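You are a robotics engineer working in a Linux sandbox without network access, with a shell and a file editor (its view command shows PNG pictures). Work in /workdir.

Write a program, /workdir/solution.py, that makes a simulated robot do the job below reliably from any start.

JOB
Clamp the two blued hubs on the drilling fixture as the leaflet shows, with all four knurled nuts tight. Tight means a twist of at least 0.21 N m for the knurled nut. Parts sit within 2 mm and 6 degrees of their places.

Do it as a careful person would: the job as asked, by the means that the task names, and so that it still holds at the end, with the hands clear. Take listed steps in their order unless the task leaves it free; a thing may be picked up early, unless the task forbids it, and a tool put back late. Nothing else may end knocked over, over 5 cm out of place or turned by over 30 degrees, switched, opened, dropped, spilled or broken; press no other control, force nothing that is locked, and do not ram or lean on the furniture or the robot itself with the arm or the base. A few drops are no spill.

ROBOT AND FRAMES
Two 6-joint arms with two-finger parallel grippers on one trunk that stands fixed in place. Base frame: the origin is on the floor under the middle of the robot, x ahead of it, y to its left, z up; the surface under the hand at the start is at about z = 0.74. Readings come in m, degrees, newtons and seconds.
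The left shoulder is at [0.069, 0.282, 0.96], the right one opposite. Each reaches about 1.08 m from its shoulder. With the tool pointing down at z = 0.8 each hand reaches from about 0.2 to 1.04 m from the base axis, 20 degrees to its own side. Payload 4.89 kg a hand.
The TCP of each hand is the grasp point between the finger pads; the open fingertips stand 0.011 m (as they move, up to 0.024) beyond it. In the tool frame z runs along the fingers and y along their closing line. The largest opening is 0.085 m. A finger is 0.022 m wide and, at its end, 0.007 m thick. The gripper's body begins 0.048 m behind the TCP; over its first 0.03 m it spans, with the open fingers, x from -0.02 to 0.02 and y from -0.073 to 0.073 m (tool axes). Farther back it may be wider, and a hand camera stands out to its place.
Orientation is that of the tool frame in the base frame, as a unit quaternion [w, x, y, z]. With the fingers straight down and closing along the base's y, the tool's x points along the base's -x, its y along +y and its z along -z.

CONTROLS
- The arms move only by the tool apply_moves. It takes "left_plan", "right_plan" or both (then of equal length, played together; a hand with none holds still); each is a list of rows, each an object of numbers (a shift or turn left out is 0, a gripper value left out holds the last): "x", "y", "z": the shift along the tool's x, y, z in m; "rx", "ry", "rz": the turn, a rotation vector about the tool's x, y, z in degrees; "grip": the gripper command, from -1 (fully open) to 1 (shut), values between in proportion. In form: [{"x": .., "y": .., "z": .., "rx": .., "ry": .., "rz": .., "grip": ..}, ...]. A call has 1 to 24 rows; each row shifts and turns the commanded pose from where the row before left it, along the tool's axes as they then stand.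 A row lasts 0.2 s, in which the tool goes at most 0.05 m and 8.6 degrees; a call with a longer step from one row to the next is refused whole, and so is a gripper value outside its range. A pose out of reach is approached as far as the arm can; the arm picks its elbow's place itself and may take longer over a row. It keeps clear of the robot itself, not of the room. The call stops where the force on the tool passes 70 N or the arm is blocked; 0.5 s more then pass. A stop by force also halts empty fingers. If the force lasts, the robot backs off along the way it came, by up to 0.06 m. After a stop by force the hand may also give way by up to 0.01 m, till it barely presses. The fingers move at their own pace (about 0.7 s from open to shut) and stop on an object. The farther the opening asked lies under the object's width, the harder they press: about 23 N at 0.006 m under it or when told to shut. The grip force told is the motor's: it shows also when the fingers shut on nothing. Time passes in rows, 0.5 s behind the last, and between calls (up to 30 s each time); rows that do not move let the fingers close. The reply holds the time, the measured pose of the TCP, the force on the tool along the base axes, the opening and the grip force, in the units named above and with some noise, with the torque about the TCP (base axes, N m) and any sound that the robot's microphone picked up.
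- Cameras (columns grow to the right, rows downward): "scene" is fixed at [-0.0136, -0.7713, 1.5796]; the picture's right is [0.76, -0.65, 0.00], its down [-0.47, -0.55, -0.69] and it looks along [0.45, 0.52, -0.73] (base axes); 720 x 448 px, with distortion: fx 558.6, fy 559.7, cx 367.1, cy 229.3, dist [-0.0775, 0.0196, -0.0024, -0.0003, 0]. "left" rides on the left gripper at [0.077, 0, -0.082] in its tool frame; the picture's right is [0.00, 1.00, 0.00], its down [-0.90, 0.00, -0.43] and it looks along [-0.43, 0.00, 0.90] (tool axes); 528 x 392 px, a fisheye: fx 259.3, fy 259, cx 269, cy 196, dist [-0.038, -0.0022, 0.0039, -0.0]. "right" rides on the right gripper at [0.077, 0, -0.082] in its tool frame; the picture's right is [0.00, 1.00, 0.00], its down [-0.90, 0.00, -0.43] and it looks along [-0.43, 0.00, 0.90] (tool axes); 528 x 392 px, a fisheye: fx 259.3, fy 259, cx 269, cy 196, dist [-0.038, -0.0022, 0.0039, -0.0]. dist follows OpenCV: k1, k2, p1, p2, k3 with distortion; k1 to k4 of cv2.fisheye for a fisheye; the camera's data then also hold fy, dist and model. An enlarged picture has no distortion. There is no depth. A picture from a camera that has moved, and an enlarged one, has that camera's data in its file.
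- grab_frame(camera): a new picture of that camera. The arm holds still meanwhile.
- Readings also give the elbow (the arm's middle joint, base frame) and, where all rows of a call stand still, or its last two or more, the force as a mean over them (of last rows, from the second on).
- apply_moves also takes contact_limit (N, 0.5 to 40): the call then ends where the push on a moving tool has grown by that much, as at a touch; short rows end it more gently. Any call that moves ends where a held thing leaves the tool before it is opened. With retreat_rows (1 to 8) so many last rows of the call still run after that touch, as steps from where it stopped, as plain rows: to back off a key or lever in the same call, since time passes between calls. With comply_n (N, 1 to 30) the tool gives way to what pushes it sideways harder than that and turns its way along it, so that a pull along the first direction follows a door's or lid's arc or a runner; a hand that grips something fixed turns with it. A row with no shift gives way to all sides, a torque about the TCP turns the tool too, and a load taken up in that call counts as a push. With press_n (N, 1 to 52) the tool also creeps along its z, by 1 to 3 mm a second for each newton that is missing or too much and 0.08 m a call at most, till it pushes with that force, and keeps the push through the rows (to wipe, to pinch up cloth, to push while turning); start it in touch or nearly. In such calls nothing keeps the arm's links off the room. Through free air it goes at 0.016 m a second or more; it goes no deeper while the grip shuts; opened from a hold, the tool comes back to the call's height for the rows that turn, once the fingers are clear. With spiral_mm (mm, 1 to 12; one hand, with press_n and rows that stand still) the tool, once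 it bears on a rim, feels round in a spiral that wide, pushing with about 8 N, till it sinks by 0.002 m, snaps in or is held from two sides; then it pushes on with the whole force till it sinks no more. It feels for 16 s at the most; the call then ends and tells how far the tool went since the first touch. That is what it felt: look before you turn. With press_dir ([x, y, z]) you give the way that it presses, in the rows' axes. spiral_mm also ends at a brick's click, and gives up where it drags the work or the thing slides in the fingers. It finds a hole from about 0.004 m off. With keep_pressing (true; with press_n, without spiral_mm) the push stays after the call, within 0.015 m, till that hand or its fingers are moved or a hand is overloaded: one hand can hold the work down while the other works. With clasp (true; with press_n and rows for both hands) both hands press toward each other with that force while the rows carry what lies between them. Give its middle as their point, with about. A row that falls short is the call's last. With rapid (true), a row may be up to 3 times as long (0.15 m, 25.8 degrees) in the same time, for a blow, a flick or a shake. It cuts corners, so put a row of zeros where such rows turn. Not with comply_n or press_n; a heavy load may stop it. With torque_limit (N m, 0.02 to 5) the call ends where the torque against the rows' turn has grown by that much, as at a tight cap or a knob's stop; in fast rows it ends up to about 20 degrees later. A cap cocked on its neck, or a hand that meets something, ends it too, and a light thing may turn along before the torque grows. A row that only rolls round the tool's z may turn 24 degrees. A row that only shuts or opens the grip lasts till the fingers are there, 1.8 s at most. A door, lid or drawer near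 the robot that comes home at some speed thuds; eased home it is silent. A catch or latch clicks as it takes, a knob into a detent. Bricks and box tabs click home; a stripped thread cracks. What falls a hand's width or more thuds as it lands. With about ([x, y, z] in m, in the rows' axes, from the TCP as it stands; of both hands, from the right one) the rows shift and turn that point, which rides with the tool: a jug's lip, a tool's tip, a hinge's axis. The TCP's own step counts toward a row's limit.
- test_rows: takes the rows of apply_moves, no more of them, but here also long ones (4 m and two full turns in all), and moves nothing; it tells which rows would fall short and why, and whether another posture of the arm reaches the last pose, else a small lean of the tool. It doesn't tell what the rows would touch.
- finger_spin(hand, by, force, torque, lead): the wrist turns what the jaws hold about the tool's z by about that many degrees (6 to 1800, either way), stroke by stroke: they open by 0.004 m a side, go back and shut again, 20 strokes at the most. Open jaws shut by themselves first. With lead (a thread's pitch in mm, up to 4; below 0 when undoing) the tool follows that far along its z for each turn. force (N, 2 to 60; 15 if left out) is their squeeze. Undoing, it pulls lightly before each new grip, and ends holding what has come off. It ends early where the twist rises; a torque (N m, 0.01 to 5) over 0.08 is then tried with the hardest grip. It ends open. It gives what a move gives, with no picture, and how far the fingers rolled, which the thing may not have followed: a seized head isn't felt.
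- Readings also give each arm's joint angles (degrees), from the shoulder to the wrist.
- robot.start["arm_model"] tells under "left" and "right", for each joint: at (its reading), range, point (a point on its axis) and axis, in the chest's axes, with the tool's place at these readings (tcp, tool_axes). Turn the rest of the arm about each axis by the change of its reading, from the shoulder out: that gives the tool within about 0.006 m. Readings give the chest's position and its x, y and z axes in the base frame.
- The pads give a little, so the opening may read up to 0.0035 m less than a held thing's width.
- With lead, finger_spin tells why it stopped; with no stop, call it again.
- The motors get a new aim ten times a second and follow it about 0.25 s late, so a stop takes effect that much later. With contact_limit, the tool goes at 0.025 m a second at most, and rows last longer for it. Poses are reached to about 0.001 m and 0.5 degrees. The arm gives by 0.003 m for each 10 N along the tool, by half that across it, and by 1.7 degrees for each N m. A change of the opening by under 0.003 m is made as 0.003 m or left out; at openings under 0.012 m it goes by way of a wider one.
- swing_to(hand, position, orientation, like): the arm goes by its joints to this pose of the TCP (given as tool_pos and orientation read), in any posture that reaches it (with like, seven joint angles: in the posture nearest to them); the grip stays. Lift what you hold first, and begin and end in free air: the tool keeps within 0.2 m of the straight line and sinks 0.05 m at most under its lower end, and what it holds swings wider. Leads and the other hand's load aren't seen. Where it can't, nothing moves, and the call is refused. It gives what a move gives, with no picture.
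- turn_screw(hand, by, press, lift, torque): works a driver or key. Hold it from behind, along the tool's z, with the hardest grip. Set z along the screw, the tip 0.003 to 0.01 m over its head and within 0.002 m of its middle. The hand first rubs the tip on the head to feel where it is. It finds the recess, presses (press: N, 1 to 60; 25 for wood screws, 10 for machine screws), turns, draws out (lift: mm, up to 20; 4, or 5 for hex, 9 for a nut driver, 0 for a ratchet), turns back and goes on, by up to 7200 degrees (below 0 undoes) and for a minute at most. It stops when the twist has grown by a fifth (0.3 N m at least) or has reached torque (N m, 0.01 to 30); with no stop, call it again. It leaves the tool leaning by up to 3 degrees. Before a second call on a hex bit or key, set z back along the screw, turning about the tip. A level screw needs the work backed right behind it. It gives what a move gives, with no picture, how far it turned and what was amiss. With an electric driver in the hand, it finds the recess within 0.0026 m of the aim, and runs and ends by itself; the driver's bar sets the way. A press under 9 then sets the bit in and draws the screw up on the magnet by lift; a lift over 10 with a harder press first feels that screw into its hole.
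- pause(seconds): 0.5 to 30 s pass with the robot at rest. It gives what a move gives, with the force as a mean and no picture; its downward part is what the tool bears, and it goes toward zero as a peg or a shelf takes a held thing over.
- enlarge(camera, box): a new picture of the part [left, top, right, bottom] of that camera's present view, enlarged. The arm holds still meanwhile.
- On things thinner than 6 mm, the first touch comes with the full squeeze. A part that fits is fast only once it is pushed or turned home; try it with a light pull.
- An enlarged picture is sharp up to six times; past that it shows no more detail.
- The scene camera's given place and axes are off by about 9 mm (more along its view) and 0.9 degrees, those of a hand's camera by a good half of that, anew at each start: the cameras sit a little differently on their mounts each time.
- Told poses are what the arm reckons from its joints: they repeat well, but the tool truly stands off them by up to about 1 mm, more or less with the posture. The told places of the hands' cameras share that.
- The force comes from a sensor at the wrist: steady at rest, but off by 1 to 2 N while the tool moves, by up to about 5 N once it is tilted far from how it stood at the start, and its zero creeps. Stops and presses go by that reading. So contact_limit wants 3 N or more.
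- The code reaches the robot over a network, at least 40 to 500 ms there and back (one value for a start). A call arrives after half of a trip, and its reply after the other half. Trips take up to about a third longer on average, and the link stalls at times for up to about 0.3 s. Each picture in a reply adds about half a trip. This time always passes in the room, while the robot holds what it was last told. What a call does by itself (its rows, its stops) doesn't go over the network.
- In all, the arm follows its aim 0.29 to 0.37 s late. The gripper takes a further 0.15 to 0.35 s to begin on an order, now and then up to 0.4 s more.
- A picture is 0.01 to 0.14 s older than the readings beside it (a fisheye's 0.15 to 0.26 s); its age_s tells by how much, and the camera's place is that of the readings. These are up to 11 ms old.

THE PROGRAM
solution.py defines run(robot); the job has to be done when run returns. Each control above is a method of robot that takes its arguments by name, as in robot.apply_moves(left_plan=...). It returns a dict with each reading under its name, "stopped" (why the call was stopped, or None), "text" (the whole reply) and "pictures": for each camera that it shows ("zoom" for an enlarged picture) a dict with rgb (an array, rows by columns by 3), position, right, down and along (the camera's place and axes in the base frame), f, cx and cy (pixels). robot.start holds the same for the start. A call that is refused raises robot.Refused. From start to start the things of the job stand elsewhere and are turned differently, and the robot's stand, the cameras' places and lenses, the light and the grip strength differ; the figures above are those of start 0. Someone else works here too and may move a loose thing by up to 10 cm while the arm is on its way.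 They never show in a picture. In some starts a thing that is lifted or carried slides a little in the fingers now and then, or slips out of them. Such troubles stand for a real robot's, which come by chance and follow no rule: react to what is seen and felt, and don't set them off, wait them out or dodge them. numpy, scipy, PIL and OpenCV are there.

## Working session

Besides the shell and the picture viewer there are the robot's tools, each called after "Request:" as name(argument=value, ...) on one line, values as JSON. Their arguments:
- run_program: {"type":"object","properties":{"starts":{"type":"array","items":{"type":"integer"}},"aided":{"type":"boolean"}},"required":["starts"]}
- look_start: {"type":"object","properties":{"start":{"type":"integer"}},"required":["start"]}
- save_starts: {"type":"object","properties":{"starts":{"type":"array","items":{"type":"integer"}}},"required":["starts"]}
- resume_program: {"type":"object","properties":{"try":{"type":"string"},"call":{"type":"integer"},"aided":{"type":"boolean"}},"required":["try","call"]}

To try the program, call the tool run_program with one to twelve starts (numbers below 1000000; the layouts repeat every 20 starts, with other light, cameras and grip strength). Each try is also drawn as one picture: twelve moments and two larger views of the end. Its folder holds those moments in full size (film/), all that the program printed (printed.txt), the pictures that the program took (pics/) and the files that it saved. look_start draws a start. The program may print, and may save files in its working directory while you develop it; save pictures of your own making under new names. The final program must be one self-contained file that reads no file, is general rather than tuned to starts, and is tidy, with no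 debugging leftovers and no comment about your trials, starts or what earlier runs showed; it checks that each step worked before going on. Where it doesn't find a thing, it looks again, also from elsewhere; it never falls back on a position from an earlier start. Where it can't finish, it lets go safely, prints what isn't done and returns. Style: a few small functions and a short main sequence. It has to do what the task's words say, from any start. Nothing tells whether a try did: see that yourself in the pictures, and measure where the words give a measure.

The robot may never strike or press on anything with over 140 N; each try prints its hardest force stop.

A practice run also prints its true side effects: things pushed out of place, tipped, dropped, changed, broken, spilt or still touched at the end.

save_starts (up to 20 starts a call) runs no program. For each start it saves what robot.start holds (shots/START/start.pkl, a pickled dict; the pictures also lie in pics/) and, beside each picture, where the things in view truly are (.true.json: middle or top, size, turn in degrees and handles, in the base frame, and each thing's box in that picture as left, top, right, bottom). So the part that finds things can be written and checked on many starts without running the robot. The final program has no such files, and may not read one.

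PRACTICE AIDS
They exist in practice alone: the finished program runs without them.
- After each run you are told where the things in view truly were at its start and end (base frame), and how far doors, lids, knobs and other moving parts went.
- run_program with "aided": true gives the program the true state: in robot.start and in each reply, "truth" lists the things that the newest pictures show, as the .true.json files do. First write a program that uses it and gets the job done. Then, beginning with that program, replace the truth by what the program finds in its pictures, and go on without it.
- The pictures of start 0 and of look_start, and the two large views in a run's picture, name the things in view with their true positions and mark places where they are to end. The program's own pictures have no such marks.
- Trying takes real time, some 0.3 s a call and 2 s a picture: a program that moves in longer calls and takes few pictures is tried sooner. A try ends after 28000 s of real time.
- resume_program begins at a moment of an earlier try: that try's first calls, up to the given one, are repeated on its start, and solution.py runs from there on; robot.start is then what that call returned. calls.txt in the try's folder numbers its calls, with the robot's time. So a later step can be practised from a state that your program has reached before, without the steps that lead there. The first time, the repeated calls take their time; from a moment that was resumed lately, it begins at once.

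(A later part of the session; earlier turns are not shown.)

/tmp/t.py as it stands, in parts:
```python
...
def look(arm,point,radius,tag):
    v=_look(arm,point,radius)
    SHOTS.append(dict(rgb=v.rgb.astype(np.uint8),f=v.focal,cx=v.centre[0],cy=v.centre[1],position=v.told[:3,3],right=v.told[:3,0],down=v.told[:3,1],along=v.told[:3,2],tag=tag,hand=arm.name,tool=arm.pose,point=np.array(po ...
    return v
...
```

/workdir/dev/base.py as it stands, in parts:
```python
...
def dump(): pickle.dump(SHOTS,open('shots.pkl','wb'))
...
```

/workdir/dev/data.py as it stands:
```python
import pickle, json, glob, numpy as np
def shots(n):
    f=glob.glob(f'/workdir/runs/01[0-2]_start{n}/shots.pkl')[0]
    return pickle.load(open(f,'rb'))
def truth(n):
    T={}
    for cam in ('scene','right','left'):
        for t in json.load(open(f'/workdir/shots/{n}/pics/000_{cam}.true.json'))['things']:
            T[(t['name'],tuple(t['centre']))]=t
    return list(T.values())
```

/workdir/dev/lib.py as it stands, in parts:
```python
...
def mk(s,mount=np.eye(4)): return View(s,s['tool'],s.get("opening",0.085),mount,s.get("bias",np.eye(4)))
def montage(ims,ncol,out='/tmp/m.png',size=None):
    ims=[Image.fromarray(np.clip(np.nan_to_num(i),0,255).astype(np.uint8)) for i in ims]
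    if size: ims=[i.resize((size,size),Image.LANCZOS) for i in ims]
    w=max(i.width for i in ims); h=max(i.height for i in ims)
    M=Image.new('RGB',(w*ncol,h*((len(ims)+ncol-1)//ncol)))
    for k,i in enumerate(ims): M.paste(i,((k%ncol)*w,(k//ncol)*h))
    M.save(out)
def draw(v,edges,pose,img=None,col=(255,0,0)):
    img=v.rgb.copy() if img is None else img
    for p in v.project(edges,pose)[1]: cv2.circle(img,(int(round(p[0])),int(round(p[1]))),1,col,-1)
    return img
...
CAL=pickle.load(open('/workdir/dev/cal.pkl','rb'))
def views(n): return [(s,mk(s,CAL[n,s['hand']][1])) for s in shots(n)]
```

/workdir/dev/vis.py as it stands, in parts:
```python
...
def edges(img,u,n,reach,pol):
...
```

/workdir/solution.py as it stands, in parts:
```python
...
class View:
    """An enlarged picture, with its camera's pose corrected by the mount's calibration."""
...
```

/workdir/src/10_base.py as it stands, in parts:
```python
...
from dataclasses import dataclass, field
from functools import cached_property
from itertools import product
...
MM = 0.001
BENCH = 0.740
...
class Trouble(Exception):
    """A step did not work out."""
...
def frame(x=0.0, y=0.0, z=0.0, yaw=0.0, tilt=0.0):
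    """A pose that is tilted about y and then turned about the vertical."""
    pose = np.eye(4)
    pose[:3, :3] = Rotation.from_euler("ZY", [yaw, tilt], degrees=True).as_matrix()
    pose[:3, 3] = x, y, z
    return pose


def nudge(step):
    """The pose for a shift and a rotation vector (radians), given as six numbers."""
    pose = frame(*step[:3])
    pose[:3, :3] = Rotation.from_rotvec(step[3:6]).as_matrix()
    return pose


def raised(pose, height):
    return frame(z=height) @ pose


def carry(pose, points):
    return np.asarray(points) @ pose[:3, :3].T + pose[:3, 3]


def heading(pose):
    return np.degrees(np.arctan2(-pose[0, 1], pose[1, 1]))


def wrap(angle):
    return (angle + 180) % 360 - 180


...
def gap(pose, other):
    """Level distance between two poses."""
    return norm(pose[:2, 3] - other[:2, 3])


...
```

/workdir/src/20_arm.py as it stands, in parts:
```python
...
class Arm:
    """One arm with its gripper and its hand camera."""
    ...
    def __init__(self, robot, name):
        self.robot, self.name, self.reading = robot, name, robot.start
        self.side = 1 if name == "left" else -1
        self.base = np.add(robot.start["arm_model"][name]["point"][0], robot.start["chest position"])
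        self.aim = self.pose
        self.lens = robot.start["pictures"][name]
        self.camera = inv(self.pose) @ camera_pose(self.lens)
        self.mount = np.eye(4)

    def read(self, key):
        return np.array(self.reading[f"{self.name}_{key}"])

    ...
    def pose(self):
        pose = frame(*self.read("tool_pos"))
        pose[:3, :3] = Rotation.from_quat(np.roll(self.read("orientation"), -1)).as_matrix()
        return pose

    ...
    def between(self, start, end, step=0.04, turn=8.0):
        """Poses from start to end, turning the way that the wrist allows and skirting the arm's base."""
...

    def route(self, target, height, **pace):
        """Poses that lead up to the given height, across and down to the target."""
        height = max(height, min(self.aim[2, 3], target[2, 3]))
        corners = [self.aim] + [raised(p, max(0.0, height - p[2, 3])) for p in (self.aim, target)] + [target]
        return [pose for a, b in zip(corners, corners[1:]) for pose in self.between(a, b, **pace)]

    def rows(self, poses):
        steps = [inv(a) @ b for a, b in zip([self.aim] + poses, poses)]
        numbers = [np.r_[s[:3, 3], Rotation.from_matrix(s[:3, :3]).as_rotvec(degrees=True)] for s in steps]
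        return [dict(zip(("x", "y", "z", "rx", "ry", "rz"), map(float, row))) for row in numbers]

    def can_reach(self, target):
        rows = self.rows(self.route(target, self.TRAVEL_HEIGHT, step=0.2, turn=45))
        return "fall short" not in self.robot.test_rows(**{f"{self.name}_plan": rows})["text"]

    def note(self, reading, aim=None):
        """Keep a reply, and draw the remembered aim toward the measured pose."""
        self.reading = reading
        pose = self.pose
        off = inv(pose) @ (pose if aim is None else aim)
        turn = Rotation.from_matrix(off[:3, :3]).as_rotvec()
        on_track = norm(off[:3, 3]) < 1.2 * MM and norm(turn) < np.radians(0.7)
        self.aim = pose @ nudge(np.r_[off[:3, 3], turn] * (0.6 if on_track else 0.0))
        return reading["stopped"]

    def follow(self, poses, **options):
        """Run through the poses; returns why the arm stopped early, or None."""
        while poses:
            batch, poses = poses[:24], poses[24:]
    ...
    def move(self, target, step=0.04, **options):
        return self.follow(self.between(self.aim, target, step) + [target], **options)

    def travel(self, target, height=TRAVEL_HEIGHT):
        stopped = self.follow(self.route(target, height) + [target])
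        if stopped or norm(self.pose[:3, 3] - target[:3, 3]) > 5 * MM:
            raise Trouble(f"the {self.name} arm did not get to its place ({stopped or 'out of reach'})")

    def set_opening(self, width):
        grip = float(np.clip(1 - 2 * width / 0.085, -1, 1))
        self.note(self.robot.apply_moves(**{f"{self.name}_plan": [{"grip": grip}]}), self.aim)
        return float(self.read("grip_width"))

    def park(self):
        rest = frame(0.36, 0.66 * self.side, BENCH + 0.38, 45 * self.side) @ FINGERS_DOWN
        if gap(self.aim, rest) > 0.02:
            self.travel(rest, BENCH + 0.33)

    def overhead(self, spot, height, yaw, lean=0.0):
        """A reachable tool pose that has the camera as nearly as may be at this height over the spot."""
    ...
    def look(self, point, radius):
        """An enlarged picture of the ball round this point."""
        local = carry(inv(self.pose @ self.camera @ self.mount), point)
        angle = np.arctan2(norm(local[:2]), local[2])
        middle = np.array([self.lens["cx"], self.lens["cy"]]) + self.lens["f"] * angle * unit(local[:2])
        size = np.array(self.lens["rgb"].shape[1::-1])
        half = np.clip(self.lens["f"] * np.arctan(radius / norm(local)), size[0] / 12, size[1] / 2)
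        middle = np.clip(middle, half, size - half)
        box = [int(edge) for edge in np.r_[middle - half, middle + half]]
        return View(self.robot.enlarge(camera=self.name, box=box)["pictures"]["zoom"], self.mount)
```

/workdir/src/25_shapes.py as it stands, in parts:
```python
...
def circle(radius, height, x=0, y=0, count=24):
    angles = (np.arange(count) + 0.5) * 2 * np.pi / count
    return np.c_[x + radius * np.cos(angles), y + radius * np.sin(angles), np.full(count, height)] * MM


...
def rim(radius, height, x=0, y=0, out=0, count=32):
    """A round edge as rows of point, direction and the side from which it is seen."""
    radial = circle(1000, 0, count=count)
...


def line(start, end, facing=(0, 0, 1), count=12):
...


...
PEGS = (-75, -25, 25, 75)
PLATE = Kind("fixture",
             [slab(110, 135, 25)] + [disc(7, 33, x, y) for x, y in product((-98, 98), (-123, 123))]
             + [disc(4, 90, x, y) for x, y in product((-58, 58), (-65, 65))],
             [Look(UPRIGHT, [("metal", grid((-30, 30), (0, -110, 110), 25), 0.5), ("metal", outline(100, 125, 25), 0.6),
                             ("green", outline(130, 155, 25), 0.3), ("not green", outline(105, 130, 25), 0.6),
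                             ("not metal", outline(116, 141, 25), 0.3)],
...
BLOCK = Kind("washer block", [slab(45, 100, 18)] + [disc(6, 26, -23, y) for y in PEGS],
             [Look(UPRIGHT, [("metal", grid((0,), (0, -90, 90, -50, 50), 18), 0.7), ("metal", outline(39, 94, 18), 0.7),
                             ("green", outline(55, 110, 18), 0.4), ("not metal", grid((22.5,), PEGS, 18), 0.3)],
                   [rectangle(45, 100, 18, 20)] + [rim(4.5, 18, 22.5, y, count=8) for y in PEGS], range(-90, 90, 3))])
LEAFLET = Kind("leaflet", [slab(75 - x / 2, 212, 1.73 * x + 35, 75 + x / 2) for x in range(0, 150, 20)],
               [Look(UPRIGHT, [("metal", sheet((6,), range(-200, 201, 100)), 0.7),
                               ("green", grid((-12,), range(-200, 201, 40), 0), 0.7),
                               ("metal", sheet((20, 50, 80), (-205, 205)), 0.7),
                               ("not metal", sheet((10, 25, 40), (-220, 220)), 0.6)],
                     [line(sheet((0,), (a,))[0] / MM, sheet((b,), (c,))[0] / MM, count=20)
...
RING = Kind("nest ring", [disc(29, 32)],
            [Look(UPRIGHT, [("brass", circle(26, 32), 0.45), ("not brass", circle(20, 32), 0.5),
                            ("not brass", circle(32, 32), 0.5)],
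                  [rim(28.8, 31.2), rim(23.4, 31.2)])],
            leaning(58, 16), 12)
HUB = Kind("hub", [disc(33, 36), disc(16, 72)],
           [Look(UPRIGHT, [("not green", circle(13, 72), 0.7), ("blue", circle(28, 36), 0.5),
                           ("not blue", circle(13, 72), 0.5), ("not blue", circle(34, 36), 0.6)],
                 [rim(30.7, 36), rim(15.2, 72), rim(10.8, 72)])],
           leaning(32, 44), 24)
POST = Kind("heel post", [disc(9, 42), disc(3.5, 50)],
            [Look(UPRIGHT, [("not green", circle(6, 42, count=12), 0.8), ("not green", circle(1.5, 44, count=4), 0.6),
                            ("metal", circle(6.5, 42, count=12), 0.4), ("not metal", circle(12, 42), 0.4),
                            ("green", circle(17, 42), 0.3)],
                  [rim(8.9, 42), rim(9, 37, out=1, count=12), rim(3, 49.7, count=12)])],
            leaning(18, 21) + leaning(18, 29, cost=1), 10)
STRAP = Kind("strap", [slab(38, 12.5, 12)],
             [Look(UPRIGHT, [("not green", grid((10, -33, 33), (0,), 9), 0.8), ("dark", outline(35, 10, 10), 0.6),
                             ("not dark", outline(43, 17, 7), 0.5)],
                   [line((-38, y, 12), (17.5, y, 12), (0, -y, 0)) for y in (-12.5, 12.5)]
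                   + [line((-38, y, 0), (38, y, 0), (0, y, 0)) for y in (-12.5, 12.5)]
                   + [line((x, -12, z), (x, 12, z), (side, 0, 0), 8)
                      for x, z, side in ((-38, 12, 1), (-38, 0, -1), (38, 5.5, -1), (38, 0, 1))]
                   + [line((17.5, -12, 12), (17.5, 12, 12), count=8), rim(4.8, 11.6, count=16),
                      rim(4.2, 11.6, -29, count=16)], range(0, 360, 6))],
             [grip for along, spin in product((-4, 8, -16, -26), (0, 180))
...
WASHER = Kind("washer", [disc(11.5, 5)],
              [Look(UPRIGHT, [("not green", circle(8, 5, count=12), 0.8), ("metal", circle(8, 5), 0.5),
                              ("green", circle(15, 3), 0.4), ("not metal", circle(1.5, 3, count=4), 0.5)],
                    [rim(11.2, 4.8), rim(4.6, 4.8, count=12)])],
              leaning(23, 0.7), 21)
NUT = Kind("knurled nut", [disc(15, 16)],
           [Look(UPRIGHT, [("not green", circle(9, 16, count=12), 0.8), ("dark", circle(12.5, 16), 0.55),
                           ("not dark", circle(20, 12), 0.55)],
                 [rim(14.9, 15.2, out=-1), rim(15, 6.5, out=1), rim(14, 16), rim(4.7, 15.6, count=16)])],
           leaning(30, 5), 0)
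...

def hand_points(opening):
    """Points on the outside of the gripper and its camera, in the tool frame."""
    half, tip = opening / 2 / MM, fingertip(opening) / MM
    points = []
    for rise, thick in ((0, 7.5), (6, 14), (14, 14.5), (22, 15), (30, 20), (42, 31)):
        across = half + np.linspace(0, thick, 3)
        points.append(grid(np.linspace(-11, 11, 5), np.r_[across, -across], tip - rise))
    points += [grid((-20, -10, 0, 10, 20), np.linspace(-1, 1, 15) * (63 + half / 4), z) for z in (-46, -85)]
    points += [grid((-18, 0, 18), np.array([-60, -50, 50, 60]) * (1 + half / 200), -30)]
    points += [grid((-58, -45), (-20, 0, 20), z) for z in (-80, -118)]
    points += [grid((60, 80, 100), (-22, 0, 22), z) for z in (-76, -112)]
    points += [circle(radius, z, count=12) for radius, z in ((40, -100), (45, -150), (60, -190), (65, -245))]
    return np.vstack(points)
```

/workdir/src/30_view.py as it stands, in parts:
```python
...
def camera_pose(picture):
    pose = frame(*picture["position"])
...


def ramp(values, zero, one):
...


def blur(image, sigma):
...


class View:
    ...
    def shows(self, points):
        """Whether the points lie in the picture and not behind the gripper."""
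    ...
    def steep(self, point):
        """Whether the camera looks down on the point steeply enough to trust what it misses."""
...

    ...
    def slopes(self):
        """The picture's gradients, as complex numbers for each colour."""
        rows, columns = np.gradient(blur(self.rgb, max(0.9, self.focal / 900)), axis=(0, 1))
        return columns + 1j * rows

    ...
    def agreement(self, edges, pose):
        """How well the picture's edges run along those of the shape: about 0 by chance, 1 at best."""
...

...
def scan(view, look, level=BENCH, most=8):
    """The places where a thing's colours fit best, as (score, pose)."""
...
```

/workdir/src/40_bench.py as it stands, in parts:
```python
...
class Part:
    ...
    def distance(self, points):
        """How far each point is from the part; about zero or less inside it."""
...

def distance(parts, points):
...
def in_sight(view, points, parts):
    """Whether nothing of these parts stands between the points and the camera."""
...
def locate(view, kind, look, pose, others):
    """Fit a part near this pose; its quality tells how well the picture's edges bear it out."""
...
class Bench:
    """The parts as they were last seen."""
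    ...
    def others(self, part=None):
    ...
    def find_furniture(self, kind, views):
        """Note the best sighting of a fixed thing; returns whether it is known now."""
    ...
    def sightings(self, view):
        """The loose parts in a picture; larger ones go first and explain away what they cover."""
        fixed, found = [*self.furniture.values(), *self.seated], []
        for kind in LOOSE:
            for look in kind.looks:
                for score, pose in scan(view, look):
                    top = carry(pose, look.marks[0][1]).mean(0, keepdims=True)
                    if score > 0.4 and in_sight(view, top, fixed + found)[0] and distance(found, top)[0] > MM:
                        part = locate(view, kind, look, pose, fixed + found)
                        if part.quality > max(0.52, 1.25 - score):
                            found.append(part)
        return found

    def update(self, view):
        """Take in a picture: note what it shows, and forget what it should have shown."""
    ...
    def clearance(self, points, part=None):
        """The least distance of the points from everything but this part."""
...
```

View /tmp/m.png

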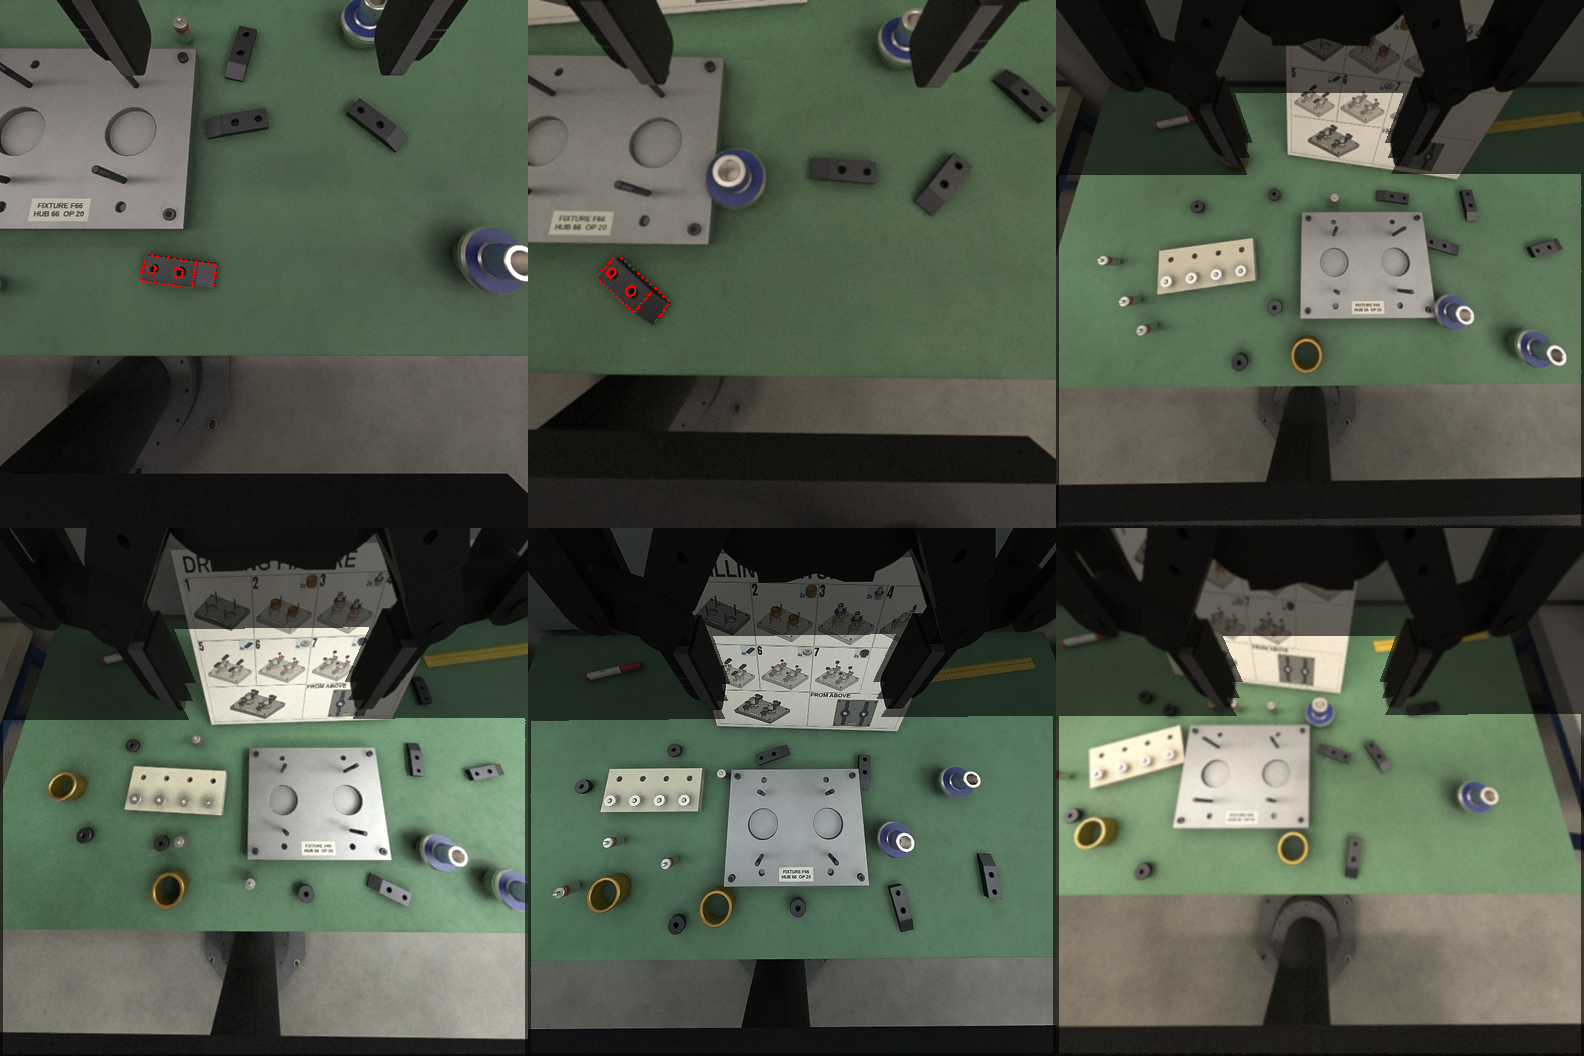

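```bash
cd /workdir; python3 - <<'EOF'
s=open('src/25_shapes.py').read()
s=s.replace('''                   [line((-38, y, 12), (17.5, y, 12), (0, -y, 0)) for y in (-12.5, 12.5)]
                   + [line((-38, y, 0), (38, y, 0), (0, y, 0)) for y in (-12.5, 12.5)]
                   + [line((x, -12, z), (x, 12, z), (side, 0, 0), 8)
                      for x, z, side in ((-38, 12, 1), (-38, 0, -1), (38, 5.5, -1), (38, 0, 1))]
                   + [line((17.5, -12, 12), (17.5, 12, 12), count=8), rim(4.8, 11.6, count=16),
                      rim(4.2, 11.6, -29, count=16)], range(0, 360, 6))],''','''                   [line((-38, y, 12), (17.5, y, 12)) for y in (-12.5, 12.5)]
                   + [line((-38, y, 0), (38, y, 0), (0, y, -2)) for y in (-12.5, 12.5)]
                   + [line((x, -12, 0), (x, 12, 0), (x, 0, -6), 8) for x in (-38, 38)]
                   + [line((x, -12, z), (x, 12, z), count=8) for x, z in ((-38, 12), (17.5, 12), (38, 5.5))]
                   + [rim(4.8, 11.6, count=16), rim(4.2, 11.6, -29, count=16)], range(0, 360, 6))],''')
s=s.replace('''("not dark", circle(20, 12), 0.55)],''','''("not dark", circle(20, 12), 0.6)],''')
open('src/25_shapes.py','w').write(s)
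s=open('src/30_view.py').read()
s=s.replace('''        """The picture's gradients, as complex numbers for each colour."""
        rows, columns = np.gradient(blur(self.rgb, max(0.9, self.focal / 900)), axis=(0, 1))''','''        """The gradients of brightness, greenness and warmth, as complex numbers."""
        channels = self.rgb @ np.array([[1, 1, 1], [-CH, 2 * CH, -CH], [1, 0, -1]], np.float32).T
        rows, columns = np.gradient(blur(channels, max(0.9, self.focal / 900)), axis=(0, 1))''')
open('src/30_view.py','w').write('CH=2\n'+s)
s=open('src/40_bench.py').read()
s=s.replace('''                    top = carry(pose, look.marks[0][1]).mean(0, keepdims=True)
                    if score > 0.4 and in_sight(view, top, fixed + found)[0] and distance(found, top)[0] > MM:
''','''                    top = carry(pose, look.marks[0][1]).mean(0, keepdims=True)
                    foot = np.r_[top[0, :2], BENCH + 4 * MM]
                    if score > 0.4 and in_sight(view, top, fixed + found)[0] and distance(found, foot) > 4 * MM:
''')
open('src/40_bench.py','w').write(s)
EOF
cat > /tmp/j.py <<'EOF'
exec(open('/workdir/dev/lib.py').read())
NAME={'nest ring':RING,'blued hub':HUB,'heel post':POST,'strap clamp':STRAP}
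rng=np.random.default_rng(0)
for CH in (0.7,1.5,2.5):
    R={k:[] for k in NAME.values()}
    for n in range(0,20):
        T=truth(n); P=Part(PLATE,CAL[n,'right'][0])
        for s,v in views(n)[1:]:
            bias=CAL[n,s['hand']][0][:2,3]; bias=bias-(np.round((bias+[.005,0])/.05)*.05-[.005,0])
            for t in T:
                K=NAME.get(t['name'])
                if not K or t['tilt']: continue
                p=frame(*(t['centre'][:2]+bias),BENCH,t['yaw']-90 if K is STRAP else 0); L=K.looks[0]
                if not(v.shows(carry(p,L.edges[:,0])).all() and v.steep(p[:3,3]) and in_sight(v,carry(p,L.edges[:,0]),[P]).all()): continue
                q=locate(v,K,L,p@frame(*rng.normal(0,.001,2),0,rng.normal(0,2)),[P])
                R[K].append((gap(p,q.pose)*1e3,q.quality,abs(wrap(heading(p)-heading(q.pose)))>90))
    print(CH,*[f"{K.name} {len(r)} err {np.percentile(np.array(r)[:,0],[50,95]).round(2)} q {np.percentile(np.array(r)[:,1],[2,50]).round(2)} flips {int(np.array(r)[:,2].sum())}|" for K,r in R.items()])
EOF
python3 /tmp/j.py
```

```text
0.7 nest ring 126 err [0.58 1.36] q [0.86 0.98] flips 0| hub 121 err [0.51 1.41] q [0.74 0.91] flips 0| heel post 318 err [0.6  1.67] q [0.54 0.82] flips 0| strap 270 err [1.03 2.08] q [0.59 0.77] flips 0|
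1.5 nest ring 126 err [0.58 1.21] q [0.94 0.98] flips 0| hub 121 err [0.53 1.34] q [0.75 0.92] flips 0| heel post 318 err [0.57 1.53] q [0.64 0.82] flips 0| strap 270 err [0.92 2.01] q [0.63 0.79] flips 2|
2.5 nest ring 126 err [0.59 1.2 ] q [0.93 0.98] flips 0| hub 121 err [0.51 1.33] q [0.77 0.93] flips 0| heel post 318 err [0.57 1.61] q [0.57 0.81] flips 0| strap 270 err [0.85 2.05] q [0.61 0.78] flips 5|
```

```bash
cd /workdir; sed -i '1d' src/30_view.py; sed -i 's/\[-CH, 2 \* CH, -CH\]/[-1.2, 2.4, -1.2]/' src/30_view.py
python3 - <<'EOF'
s=open('/tmp/j.py').read()
s=s.replace("for CH in (0.7,1.5,2.5):","for CH in (1.2,):").replace("abs(wrap(heading(p)-heading(q.pose)))>90))","abs(wrap(heading(p)-heading(q.pose)))>90,*(inv(p)@q.pose)[:2,3]*1e3,(q.pose[:2,3]-p[:2,3])@(v.pose[:2,3]-p[:2,3])/(v.pose[2,3]-BENCH)*1e3))")
s+="\nfor K,r in R.items(): print(K.name,np.median(np.array(r)[:,3:],0),np.std(np.array(r)[:,3:],0))\n"
open('/tmp/j.py','w').write(s)
EOF
python3 /tmp/j.py
cat > /tmp/k.py <<'EOF'
exec(open('/workdir/dev/lib.py').read())
x=np.load('/tmp/x0.npy')[6:]; M=nudge(x[:6])
ims=[]
for f in ('runs/005_start0/shots.pkl','runs/006_start0/shots.pkl'):
  for s in pickle.load(open(f,'rb')):
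    if 'strap' in s['tag']:
        s.setdefault('tool',camera_pose(s)@inv(shots(0)[0]['camera'])); v=mk(s,M); L=STRAP.looks[0]
        c=scan(v,L,most=1)
        if c:
            p=locate(v,STRAP,L,c[0][1],[]); print(s['tag'],v.focal,p.pose[:2,3],heading(p.pose),p.quality); ims.append(draw(v,L.edges,p.pose))
montage(ims[:6],3)
EOF
python3 /tmp/k.py
```

```text
1.2 nest ring 126 err [0.58 1.36] q [0.86 0.98] flips 0| hub 121 err [0.5  1.36] q [0.74 0.91] flips 0| heel post 318 err [0.6  1.65] q [0.55 0.82] flips 0| strap 270 err [0.96 2.05] q [0.61 0.78] flips 0|
nest ring [-0.006 -0.202  0.03 ] [0.596 0.565 0.26 ]
hub [-0.025 -0.079 -0.033] [0.577 0.59  0.335]
heel post [-0.05  -0.111  0.015] [0.557 0.639 0.323]
strap [ 0.626 -0.025  0.006] [0.822 0.563 0.35 ]Traceback (most recent call last):
  File "/tmp/k.py", line 11, in <module>
    montage(ims[:6],3)
    ~~~~~~~^^^^^^^^^^^
  File "<string>", line 11, in montage
ValueError: max() iterable argument is empty
```

View /tmp/m.png

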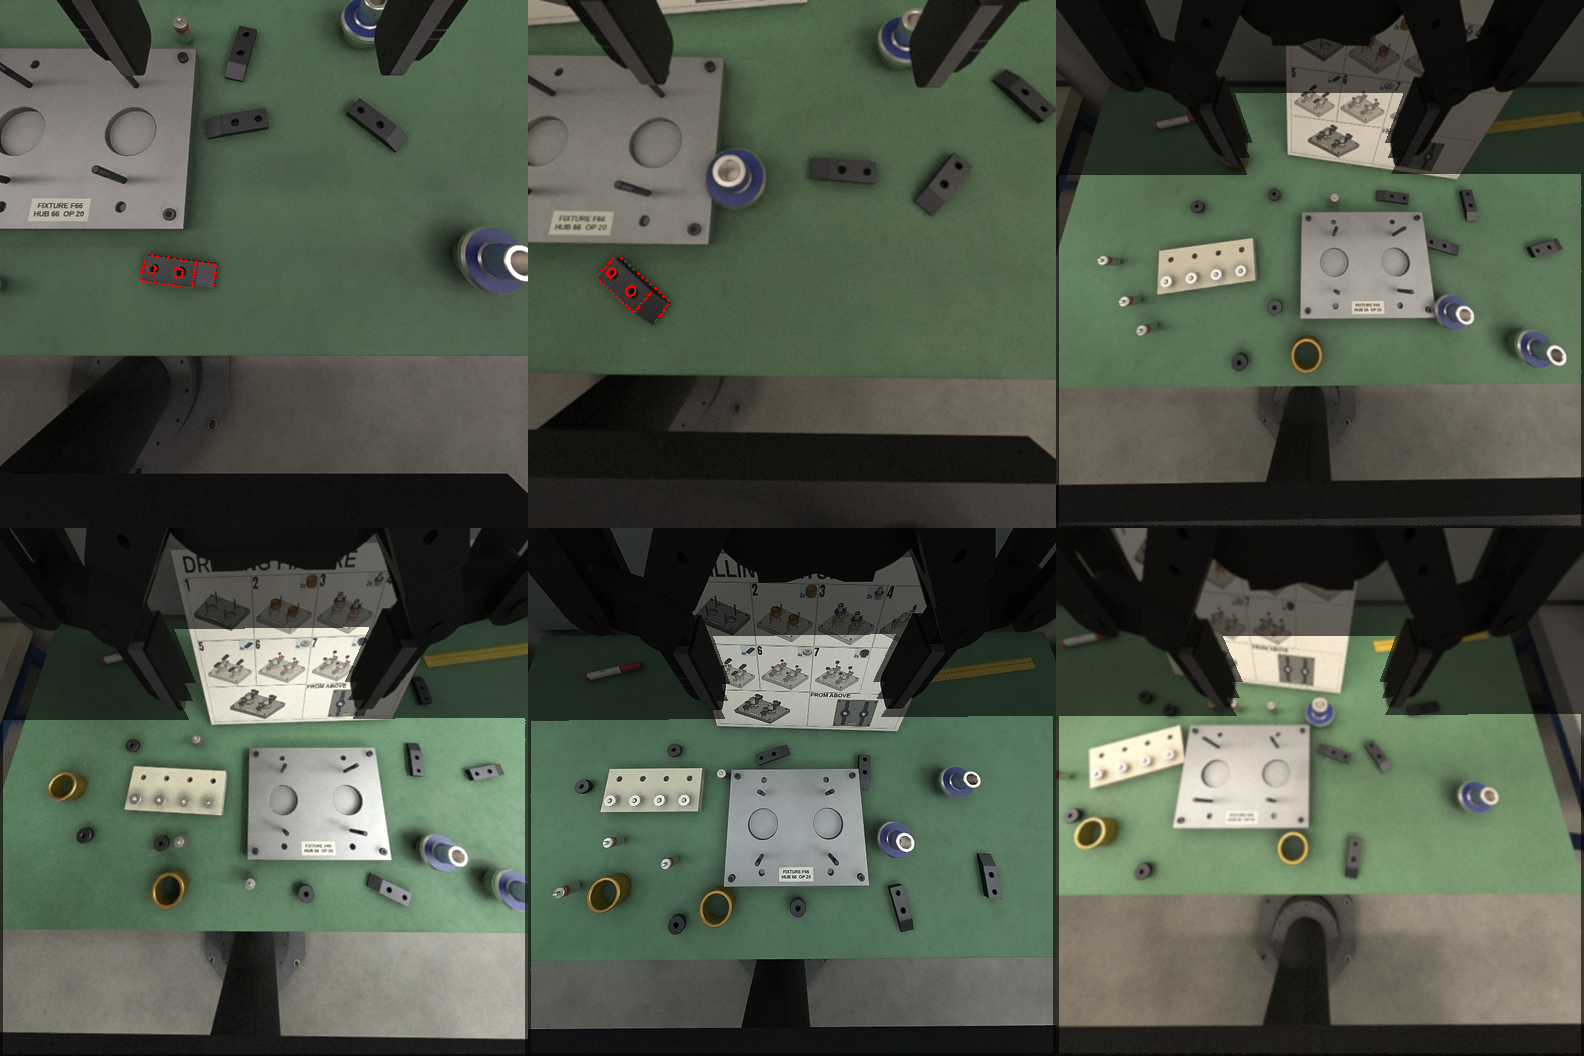

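```bash
cd /workdir; python3 - <<'EOF'
s=open('src/20_arm.py').read()
s=s.replace('''        self.aim = self.pose
        self.lens = robot.start["pictures"][name]
        self.camera = inv(self.pose) @ camera_pose(self.lens)
        self.mount = np.eye(4)
''','''        self.mount = np.eye(4)    # true camera pose within the told one
        self.bias = np.eye(4)     # brings this arm's told poses in line with the other's
        self.aim = self.pose
        self.lens = robot.start["pictures"][name]
        self.camera = inv(self.pose) @ camera_pose(self.lens)
        self.fence = None         # pose of the leaflet; the hand crosses only in front of it
''')
s=s.replace('''as_matrix()
        return pose

    def posture''','''as_matrix()
        return self.bias @ pose

    def posture''')
i=s.index('    def route('); j=s.index('    def rows(')
s=s[:i]+'''    def aloft(self, pose, height):
        """The poses that lead from this one up to the given height and out in front of the leaflet."""
        poses = [pose, raised(pose, max(0.0, height - pose[2, 3]))]
        if self.fence is not None and poses[1][2, 3] < BENCH + 0.3:
            behind = carry(inv(self.fence), pose[:3, 3])[0]
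            if behind > 0:
                poses.append(frame(*-behind * self.fence[:3, 0]) @ poses[1])
        return poses

    def route(self, start, target, height=TRAVEL_HEIGHT, **pace):
        """Poses that lead up, across and down to the target."""
        height = max(height, min(start[2, 3], target[2, 3]))
        corners = self.aloft(start, height) + self.aloft(target, height)[::-1]
        return [pose for a, b in zip(corners, corners[1:]) if not np.allclose(a, b, atol=1e-5)
                for pose in self.between(a, b, **pace)]

'''+s[j:]
i=s.index('    def can_reach('); j=s.index('    def note(')
s=s[:i]+'''    def can_reach(self, *targets):
        poses = [pose for start, target in zip((self.aim,) + targets, targets)
                 for pose in self.route(start, target, step=0.3, turn=60)]
        return "fall short" not in self.robot.test_rows(**{f"{self.name}_plan": self.rows(poses[:24])})["text"]

'''+s[j:]
s=s.replace("self.follow(self.route(target, height) + [target])","self.follow(self.route(self.aim, target, height) + [target])")
s=s.replace('''        return View(self.robot.enlarge(camera=self.name, box=box)["pictures"]["zoom"], self.mount)''','''        picture = self.robot.enlarge(camera=self.name, box=box)["pictures"]["zoom"]
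        return View(picture, self.pose, float(self.read("grip_width")), self.mount, self.bias)''')
open('src/20_arm.py','w').write(s)
EOF
cat > src/50_plan.py <<'EOF'
# ---------------------------------------------------------------- choosing a grasp

PLAY = 10 * MM      # how much wider than a part the jaws stand round it


@dataclass
class Plan:
    """One arm takes one part in one grip and puts it down at the goal."""
    cost: float
    arm: Arm
    part: Part
    grip: Grip
    pick: np.ndarray     # the tool's pose at the part
    goal: np.ndarray     # the part's pose where it is put
    seat: np.ndarray


def stances(kind, pose):
    """The poses that look the same as this one: an upright round part may be turned any way."""
    if kind is STRAP or pose[2, 2] < 0.9:
        return [pose]
    return [frame(*pose[:3, 3], yaw) for yaw in range(0, 360, 15)]


def strain(arm, tool):
    """How awkward a tool pose is for the arm; infinite where it is out of reach."""
    stretch, roll = arm.posture(tool)
    lifted = arm.posture(arm.aloft(tool, arm.TRAVEL_HEIGHT)[1])[0]
    if tool[2, 2] > -0.45 or max(stretch, lifted) > 0.805 or stretch < 0.15 or abs(roll) > 172:
        return np.inf
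    return 12 * ramp(lifted, 0.76, 0.805) + 12 * ramp(stretch, 0.33, 0.15) + (roll / 120) ** 2


def crowding(bench, part, grip, tool):
    """How tight the room round the hand is; infinite where it would touch something."""
    points = carry(tool, np.vstack([hand_points(grip.width), hand_points(min(grip.width + PLAY, 0.085))]))
    room = bench.clearance(points, part)
    return np.inf if room < 1.5 * MM or points[:, 2].min() < BENCH + 0.8 * MM else 10 * ramp(room, 9 * MM, 0) ** 2


def best_stances(arms, bench, part, grip, pose):
    """For each arm, the cost and the part's pose of the best way to hold it there."""
    best = {arm: (np.inf, pose) for arm in arms}
    for stance in stances(part.kind, pose):
        tool = stance @ grip.tool
        strains = {arm: strain(arm, tool) for arm in arms}
        if any(strains[arm] < best[arm][0] for arm in arms):
            cost = crowding(bench, part, grip, raised(tool, 0 if pose is part.pose else 2 * MM))
            best = {arm: min(best[arm], (cost + strains[arm], stance), key=lambda entry: entry[0]) for arm in arms}
    return best


def choose(arms, bench, parts, seats, grips):
    """The cheapest plan that takes one of the parts to one of the seats, or None."""
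    plans = []
    for grip in grips:
        if any(plan.cost < grip.cost for plan in plans):
            continue
        goals = [(seat, best_stances(arms, bench, parts[0], grip, seat)) for seat in seats]
        for part in parts:
            for arm, (cost, stance) in best_stances(arms, bench, part, grip, part.pose).items():
                cost += grip.cost + 5 * part.failures + 3 * gap(arm.aim, part.pose) - 5 * arm.side * part.pose[1, 3]
                plans += [Plan(cost + goal[arm][0], arm, part, grip, stance @ grip.tool, goal[arm][1], seat)
                          for seat, goal in goals if np.isfinite(cost + goal[arm][0])]
    for plan in sorted(plans, key=lambda plan: plan.cost)[:40]:
        if plan.arm.can_reach(plan.pick, plan.goal @ plan.grip.tool):
            return plan
    return None
EOF
sed -i 's/^def hand_points/@lru_cache\ndef hand_points/' src/25_shapes.py; sed -i 's/import cached_property/import cached_property, lru_cache/' src/10_base.py
cat > src/60_job.py <<'EOF'
# ---------------------------------------------------------------- the job

class Job:
    def __init__(self, robot):
        self.robot = robot
        self.arms = [Arm(robot, "right"), Arm(robot, "left")]
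        self.bench = Bench()

    @property
    def plate(self):
        return self.bench.furniture[PLATE].pose

    def use(self, arm):
        for other in self.arms:
            if other is not arm:
                other.park()
        return arm

    def view_from(self, arm, spot, height, yaw=0, lean=8, radius=0.21, target=None):
        self.use(arm).travel(arm.overhead(spot, height, yaw, lean))
        return arm.look(np.r_[spot[:2], BENCH] + [0.02, 0, 0] if target is None else target, radius)

    # ------------------------------------------------------------ getting to know the bench

    def find_plate(self):
        arm = self.arms[0]
        for x, y in ((0.52, -0.05), (0.7, -0.05), (0.55, -0.3), (0.55, 0.2), (0.4, 0)):
            view = self.view_from(arm, (x, y), 0.48, lean=10, radius=0.4, target=[x + 0.08, y, BENCH])
            for score, pose in scan(view, PLATE.looks[0], most=1):
                if score > 0.4:
                    self.bench.furniture[PLATE] = Part(PLATE, pose)
                    return
        raise Trouble("the fixture was not found")

    def calibrate(self, arm):
        """Find the hand camera's true mounting from views of the plate; returns the plate's pose."""
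        look, views = PLATE.looks[0], []
        for yaw, x, y, height in ((-100, -0.03, 0.05, 0.3), (-30, 0.02, -0.06, 0.33), (30, 0, 0, 0.28), (100, 0, -0.05, 0.31)):
            yaw -= 25 * arm.side
            spot = self.plate[:2, 3] + (x, y) - 0.05 * frame(yaw=yaw)[:2, 0]
            views.append(self.view_from(arm, spot, height, yaw, 0, 0.19, carry(self.plate, [0, 0, 0.025])))
        rough = [pose[:3, 3] for view in views for _, pose in scan(view, look, most=1) if gap(pose, self.plate) < 0.06]
        start = frame(*np.mean(rough or [self.plate[:3, 3]], 0), heading(self.plate))

        def plate(numbers):
            return start @ frame(*numbers[:2], yaw=numbers[2])

        numbers = fit(views, look.edges, lambda n, view: view.pose @ inv(view.told @ nudge(n[3:])) @ plate(n),
                      [0.02, 0.02, 5, 0.01, 0.01, 0.01, 0.02, 0.02, 0.02], (40, 30, 15, 8, 4, 2, 1))
        arm.mount = nudge(numbers[3:])
        for view in views:
            view.pose = view.told @ arm.mount
        if min(view.agreement(look.edges, plate(numbers)) for view in views) < 0.6:
            raise Trouble(f"the {arm.name} camera could not be calibrated")
        return plate(numbers)

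    def find_leaflet(self, arm):
        for x, y in ((0.05, 0), (0.12, -0.12), (0.12, 0.12)):
            spot = self.plate[:2, 3] + (x, y)
            view = self.view_from(arm, spot, 0.48, 0, 25, 0.36, np.r_[spot + (0.2, 0), BENCH])
            if self.bench.find_furniture(LEAFLET, [view]):
                for each in self.arms:
                    each.fence = self.bench.furniture[LEAFLET].pose
                return

    def survey(self, arm, spots):
        views = [self.view_from(arm, self.plate[:2, 3] + (x - 0.02, y * arm.side), 0.38) for x, y in spots]
        self.bench.find_furniture(BLOCK, views)
        for view in views:
            self.bench.update(view)

    def explore(self):
        self.find_plate()
        first, second = self.arms
        self.bench.furniture[PLATE].pose = self.calibrate(first)
        self.find_leaflet(first)
        spots = ((0.15, 0.2), (0.15, 0.45), (-0.1, 0.45), (-0.1, 0.2))
        self.survey(first, spots)
        second.bias = self.plate @ inv(self.calibrate(second))
        second.aim = second.pose
        self.survey(second, spots)
        block = self.bench.furniture[BLOCK].pose
        self.bench.loose += [Part(WASHER, block @ frame(-23 * MM, y * MM, 26 * MM)) for y in PEGS]

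    # ------------------------------------------------------------ handling one part

    def approach(self, plan):
        """Go over the part and look at it; returns whether it is still where the plan has it."""
        arm, part = self.use(plan.arm), plan.part
        planned = part.pose
        arm.travel(raised(plan.pick, BENCH + 0.125 - plan.pick[2, 3]))
        arm.set_opening(plan.grip.width + PLAY)
        for height in (None, max(s[5] for s in part.kind.solids) + 8 * MM):
            if height:
                arm.move(raised(plan.pick, height))
            view = arm.look(part.middle, 0.055)
            seen = locate(view, part.kind, part.look, part.pose, self.bench.others(part))
            log("look", part.kind.name, (seen.pose - part.pose)[:2, 3] / MM, wrap(heading(seen.pose) - heading(part.pose)), seen.quality)
            if seen.quality < 0.5:
                self.bench.update(arm.look(part.middle, 0.16))
                part.failures += 1
                return False
            plan.pick = seen.pose @ inv(part.pose) @ plan.pick
            part.pose = seen.pose
        return gap(part.pose, planned) < 4 * MM

    def take(self, plan):
        arm, grip = plan.arm, plan.grip
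        arm.move(raised(plan.pick, 4 * MM), step=0.012)
        stopped = arm.move(plan.pick, contact_limit=8)
        width = arm.set_opening(grip.width - 8 * MM)
        log("take", stopped, (inv(plan.pick) @ arm.pose)[:3, 3] / MM, width / MM, arm.read("force"))
        if abs(width - grip.width) > 5 * MM:
            raise Trouble("missed")
        held = inv(arm.pose) @ frame(*plan.part.pose[:3, 3]) @ frame(*-(plan.pick @ inv(grip.tool))[:3, 3]) @ plan.pick @ inv(grip.tool)
        held[1, 3] = 0
        self.bench.loose.remove(plan.part)
        return held

    def inspect(self, plan, held):
        """Where the part sits in the fingers."""
        arm, kind = plan.arm, plan.part.kind
        view = arm.look(carry(arm.pose @ held, kind.looks[0].edges[:, 0].mean(0)), 0.045)
        view.note = held
        edges = kind.looks[0].edges

        def where(n, _=None):
            return arm.pose @ frame(n[0], 0, n[1], tilt=n[2]) @ held

        n = fit([view], edges, where, [2 * MM, 2 * MM, 4], (4, 2, 1, 0.6))
        m = fit([view], edges, where, [2 * MM, 1e-6, 1e-6], (3, 2, 1, 0.6))
        log("held", kind.name, n / [MM, MM, 1], view.agreement(edges, where(n)), m[0] / MM, view.agreement(edges, where(m)), arm.read("grip_width") / MM)
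        return held

    def seat(self, plan, held):
        arm, kind = plan.arm, plan.part.kind
        goal = plan.goal @ inv(held)
        arm.move(raised(goal, kind.entry + 3 * MM), step=0.015)
        stopped = arm.move(raised(goal, -1.5 * MM), step=2 * MM, contact_limit=8)
        log("seat", stopped, (arm.pose - goal)[:3, 3] / MM, arm.read("force"))
        if (arm.pose - goal)[2, 3] > 2 * MM:
            stopped = arm.follow([arm.aim] * 2, press_n=10, spiral_mm=3)
            log("spiral", arm.reading["text"][:300], (arm.pose - goal)[:3, 3] / MM)

    def screw_down(self, plan, held):
        arm = plan.arm
        goal = plan.goal @ inv(held)
        arm.move(raised(goal, 19 * MM), step=0.015)
        stopped = arm.move(raised(goal, 8 * MM), step=1.5 * MM, contact_limit=5)
        log("nut touch", stopped, (arm.pose - goal)[:3, 3] / MM, arm.read("force"), arm.read("joint angles"))
        for _ in range(4):
            reading = self.robot.finger_spin(hand=arm.name, by=1800, force=20, torque=0.3, lead=1.25)
            arm.note(reading)
            log("spin", reading["text"][:420], (arm.pose - goal)[:3, 3] / MM)
            if (arm.pose - goal)[2, 3] < 1 * MM:
                break

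    def install(self, kind, seats):
        while seats:
            parts = [part for part in self.bench.loose if part.kind is kind and part.failures < 4]
            grips = [grip for grip in kind.grips if kind is not NUT or not grip.lean]
            plan = parts and choose(self.arms, self.bench, parts, seats, grips)
            if not plan:
                raise Trouble(f"no way to take a {kind.name} of {len(parts)}")
            log("plan", kind.name, plan.arm.name, plan.part.pose[:2, 3], plan.cost, plan.grip.lean, plan.goal[:2, 3])
            if not self.approach(plan):
                continue
            arm = plan.arm
            held = self.take(plan)
            arm.move(arm.aloft(arm.aim, arm.TRAVEL_HEIGHT)[1])
            self.inspect(plan, held)
            arm.travel(arm.aloft(plan.goal @ inv(held), arm.TRAVEL_HEIGHT)[1])
            held = self.inspect(plan, held)
            (self.screw_down if kind is NUT else self.seat)(plan, held)
            arm.set_opening(plan.grip.width + PLAY)
            arm.move(arm.aloft(arm.aim, arm.TRAVEL_HEIGHT)[1])
            done = Part(kind, plan.seat)
            view = arm.look(done.middle, 0.055)
            seen = locate(view, kind, done.look, done.pose, self.bench.others())
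            log("done", (seen.pose - done.pose)[:2, 3] / MM, seen.quality)
            self.bench.seated.append(done)
            seats = [seat for seat in seats if seat is not plan.seat]

    def seats(self, x, height):
        """Places on the plate, this far to either side of each pocket and facing it."""
        return [self.plate @ frame(along * MM, y * MM, height * MM, 180 * (along > 0))
                for y in (-65, 65) for along in sorted({-x, x})]


STEPS = ((RING, 0, 13), (HUB, 0, 21), (POST, 87, 15), (STRAP, 58, 57), (WASHER, 58, 69), (NUT, 58, 74))


def run(robot):
    job = Job(robot)
    job.explore()
    for kind, x, height in STEPS:
        job.install(kind, job.seats(x, height))
    for arm in job.arms:
        arm.park()
EOF
cat > dev/tail.py <<'EOF'


import pickle, sys, time, traceback
SHOTS, LOG = [], []
_clock = [0.0]
def log(*a):
    def f(v):
        if isinstance(v, np.ndarray) and v.ndim: return '[' + ' '.join(f'{x:.3f}' if abs(v).max() < 1.2 and a[0] == 'plan' else f'{x:.1f}' for x in v.ravel()) + ']'
        if isinstance(v, (float, np.floating, np.ndarray)): return f'{float(v):.2f}'
        return str(v).replace('\n', ' | ')
    LOG.append(f'{_clock[0]:.0f} #{len(SHOTS)} ' + ' '.join(map(f, a)))
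_look = Arm.look
def _logged_look(arm, point, radius):
    v = _look(arm, point, radius); _clock[0] = arm.reading['time_s']
    SHOTS.append((v, sys._getframe(1).f_code.co_name, arm.name, np.array(point), arm.mount.copy()))
    return v
Arm.look = _logged_look
_run = run
def run(robot):
    try:
        _run(robot)
    except Exception:
        log(traceback.format_exc()[-600:]); print(traceback.format_exc()[-300:])
    pickle.dump([dict(rgb=v.rgb.astype(np.uint8), f=v.focal, cx=v.centre[0], cy=v.centre[1], position=v.told[:3, 3], right=v.told[:3, 0], down=v.told[:3, 1], along=v.told[:3, 2], tool=v.tool, opening=v.opening, mount=inv(v.told) @ v.pose, tag=tag, hand=hand, point=p, note=getattr(v, 'note', None)) for v, tag, hand, p, m in SHOTS], open('shots.pkl', 'wb'))
    open('log.txt', 'w').write('\n'.join(LOG) + '\n')
EOF
cat > dev/build.sh <<'EOF'
#!/bin/bash
cd /workdir; (for f in src/*.py; do cat $f; printf '\n\n'; done; cat dev/tail.py; [ -n "$1" ] && cat $1) > solution.py; python3 -c "exec(open('solution.py').read())"
EOF
chmod +x dev/build.sh; dev/build.sh
```

```text
(no output)
```

Request:
run_program(starts=[0])

```text
start 0: the program ran to its end; ended at 110 s after 58 calls; force stops 0; side effects: fx nest0 is still touched; picture: runs/013_start0/film.png
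truly, at the start (base frame, m): nest ring middle [0.317, 0.082, 0.756], turned -56.0 degrees; blued hub middle [0.406, -0.437, 0.776], turned -52.0 degrees; nest ring middle [0.345, 0.214, 0.756], turned -92.0 degrees; blued hub middle [0.575, -0.505, 0.776], turned -22.0 degrees; heel post middle [0.566, -0.058, 0.765], turned 69.0 degrees; strap clamp middle [0.293, -0.249, 0.746], turned -87.0 degrees; thick washer middle [0.48, 0.228, 0.768], turned -82.0 degrees; heel post middle [0.32, -0.116, 0.765], turned -83.0 degrees; strap clamp middle [0.58, -0.267, 0.746], turned -173.0 degrees; thick washer middle [0.487, 0.179, 0.768], turned -82.0 degrees; heel post middle [0.455, 0.025, 0.765], turned -13.0 degrees; strap clamp middle [0.446, -0.352, 0.746], turned -97.0 degrees; thick washer middle [0.494, 0.129, 0.768], turned -82.0 degrees; heel post middle [0.59, 0.025, 0.765], turned -20.0 degrees; strap clamp middle [0.47, -0.606, 0.746], turned 155.0 degrees; thick washer middle [0.501, 0.08, 0.768], turned -82.0 degrees
truly, at the end (base frame, m): nest ring middle [0.444, -0.213, 1.225], turned -71.0 degrees; blued hub middle [0.406, -0.437, 0.776], turned -52.0 degrees; nest ring middle [0.345, 0.214, 0.756], turned -92.0 degrees; blued hub middle [0.575, -0.505, 0.776], turned -22.0 degrees; heel post middle [0.566, -0.058, 0.765], turned 69.0 degrees; strap clamp middle [0.293, -0.249, 0.746], turned -87.0 degrees; thick washer middle [0.48, 0.228, 0.768], turned -82.0 degrees; heel post middle [0.32, -0.116, 0.765], turned -83.0 degrees; strap clamp middle [0.58, -0.267, 0.746], turned -173.0 degrees; thick washer middle [0.487, 0.179, 0.768], turned -82.0 degrees; heel post middle [0.455, 0.025, 0.765], turned -13.0 degrees; strap clamp middle [0.446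, -0.352, 0.746], turned -97.0 degrees; thick washer middle [0.494, 0.129, 0.768], turned -82.0 degrees; heel post middle [0.59, 0.025, 0.765], turned -20.0 degrees; strap clamp middle [0.47, -0.606, 0.746], turned 155.0 degrees; thick washer middle [0.501, 0.08, 0.768], turned -82.0 degrees
self.name}_plan": self.rows(batch)}, **options)
    return self._answer()
           ~~~~~~~~~~~~^^
Refused: row 1 steps farther than a row can; nothing moved
```

```bash
cd /workdir; cat runs/013_start0/log.txt | head -20; tail -5 runs/013_start0/calls.txt | cut -c1-400
```

```text
81 #20 plan nest ring left [0.317 0.082] 2.41 0 [0.445 -0.215]
90 #21 look nest ring [0.0 0.6] 0.00 0.89
92 #22 look nest ring [0.4 -0.3] -0.00 0.83
92 #22 take None [-0.2 -0.1 0.1] 58.00 [0.2 0.3 0.7]
99 #23 held nest ring [-0.7 0.5 -0.4] 0.74 -0.33 0.70 58.00
103 #24 held nest ring [-1.2 0.9 -1.1] 0.80 -0.64 0.77 58.00
53 99.5 s enlarge
54 102.7 s apply_moves
55 103.0 s enlarge
56 108.7 s apply_moves
57 109.8 s apply_moves
```

```bash
cd /workdir; sed -i 's/kind.entry + 3 \* MM/(kind.entry + 3) * MM/' src/60_job.py; python3 - <<'EOF'
s=open('/workdir/src/20_arm.py').read()
s=s.replace('''                return reading["stopped"]
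        return None
''','''                return reading["stopped"]
            if norm(self.aim[:3, 3] - batch[-1][:3, 3]) > 8 * MM and "press_n" not in options:
                return "out of reach"
        return None
''')
open('/workdir/src/20_arm.py','w').write(s)
EOF
dev/build.sh
```

```text
(no output)
```

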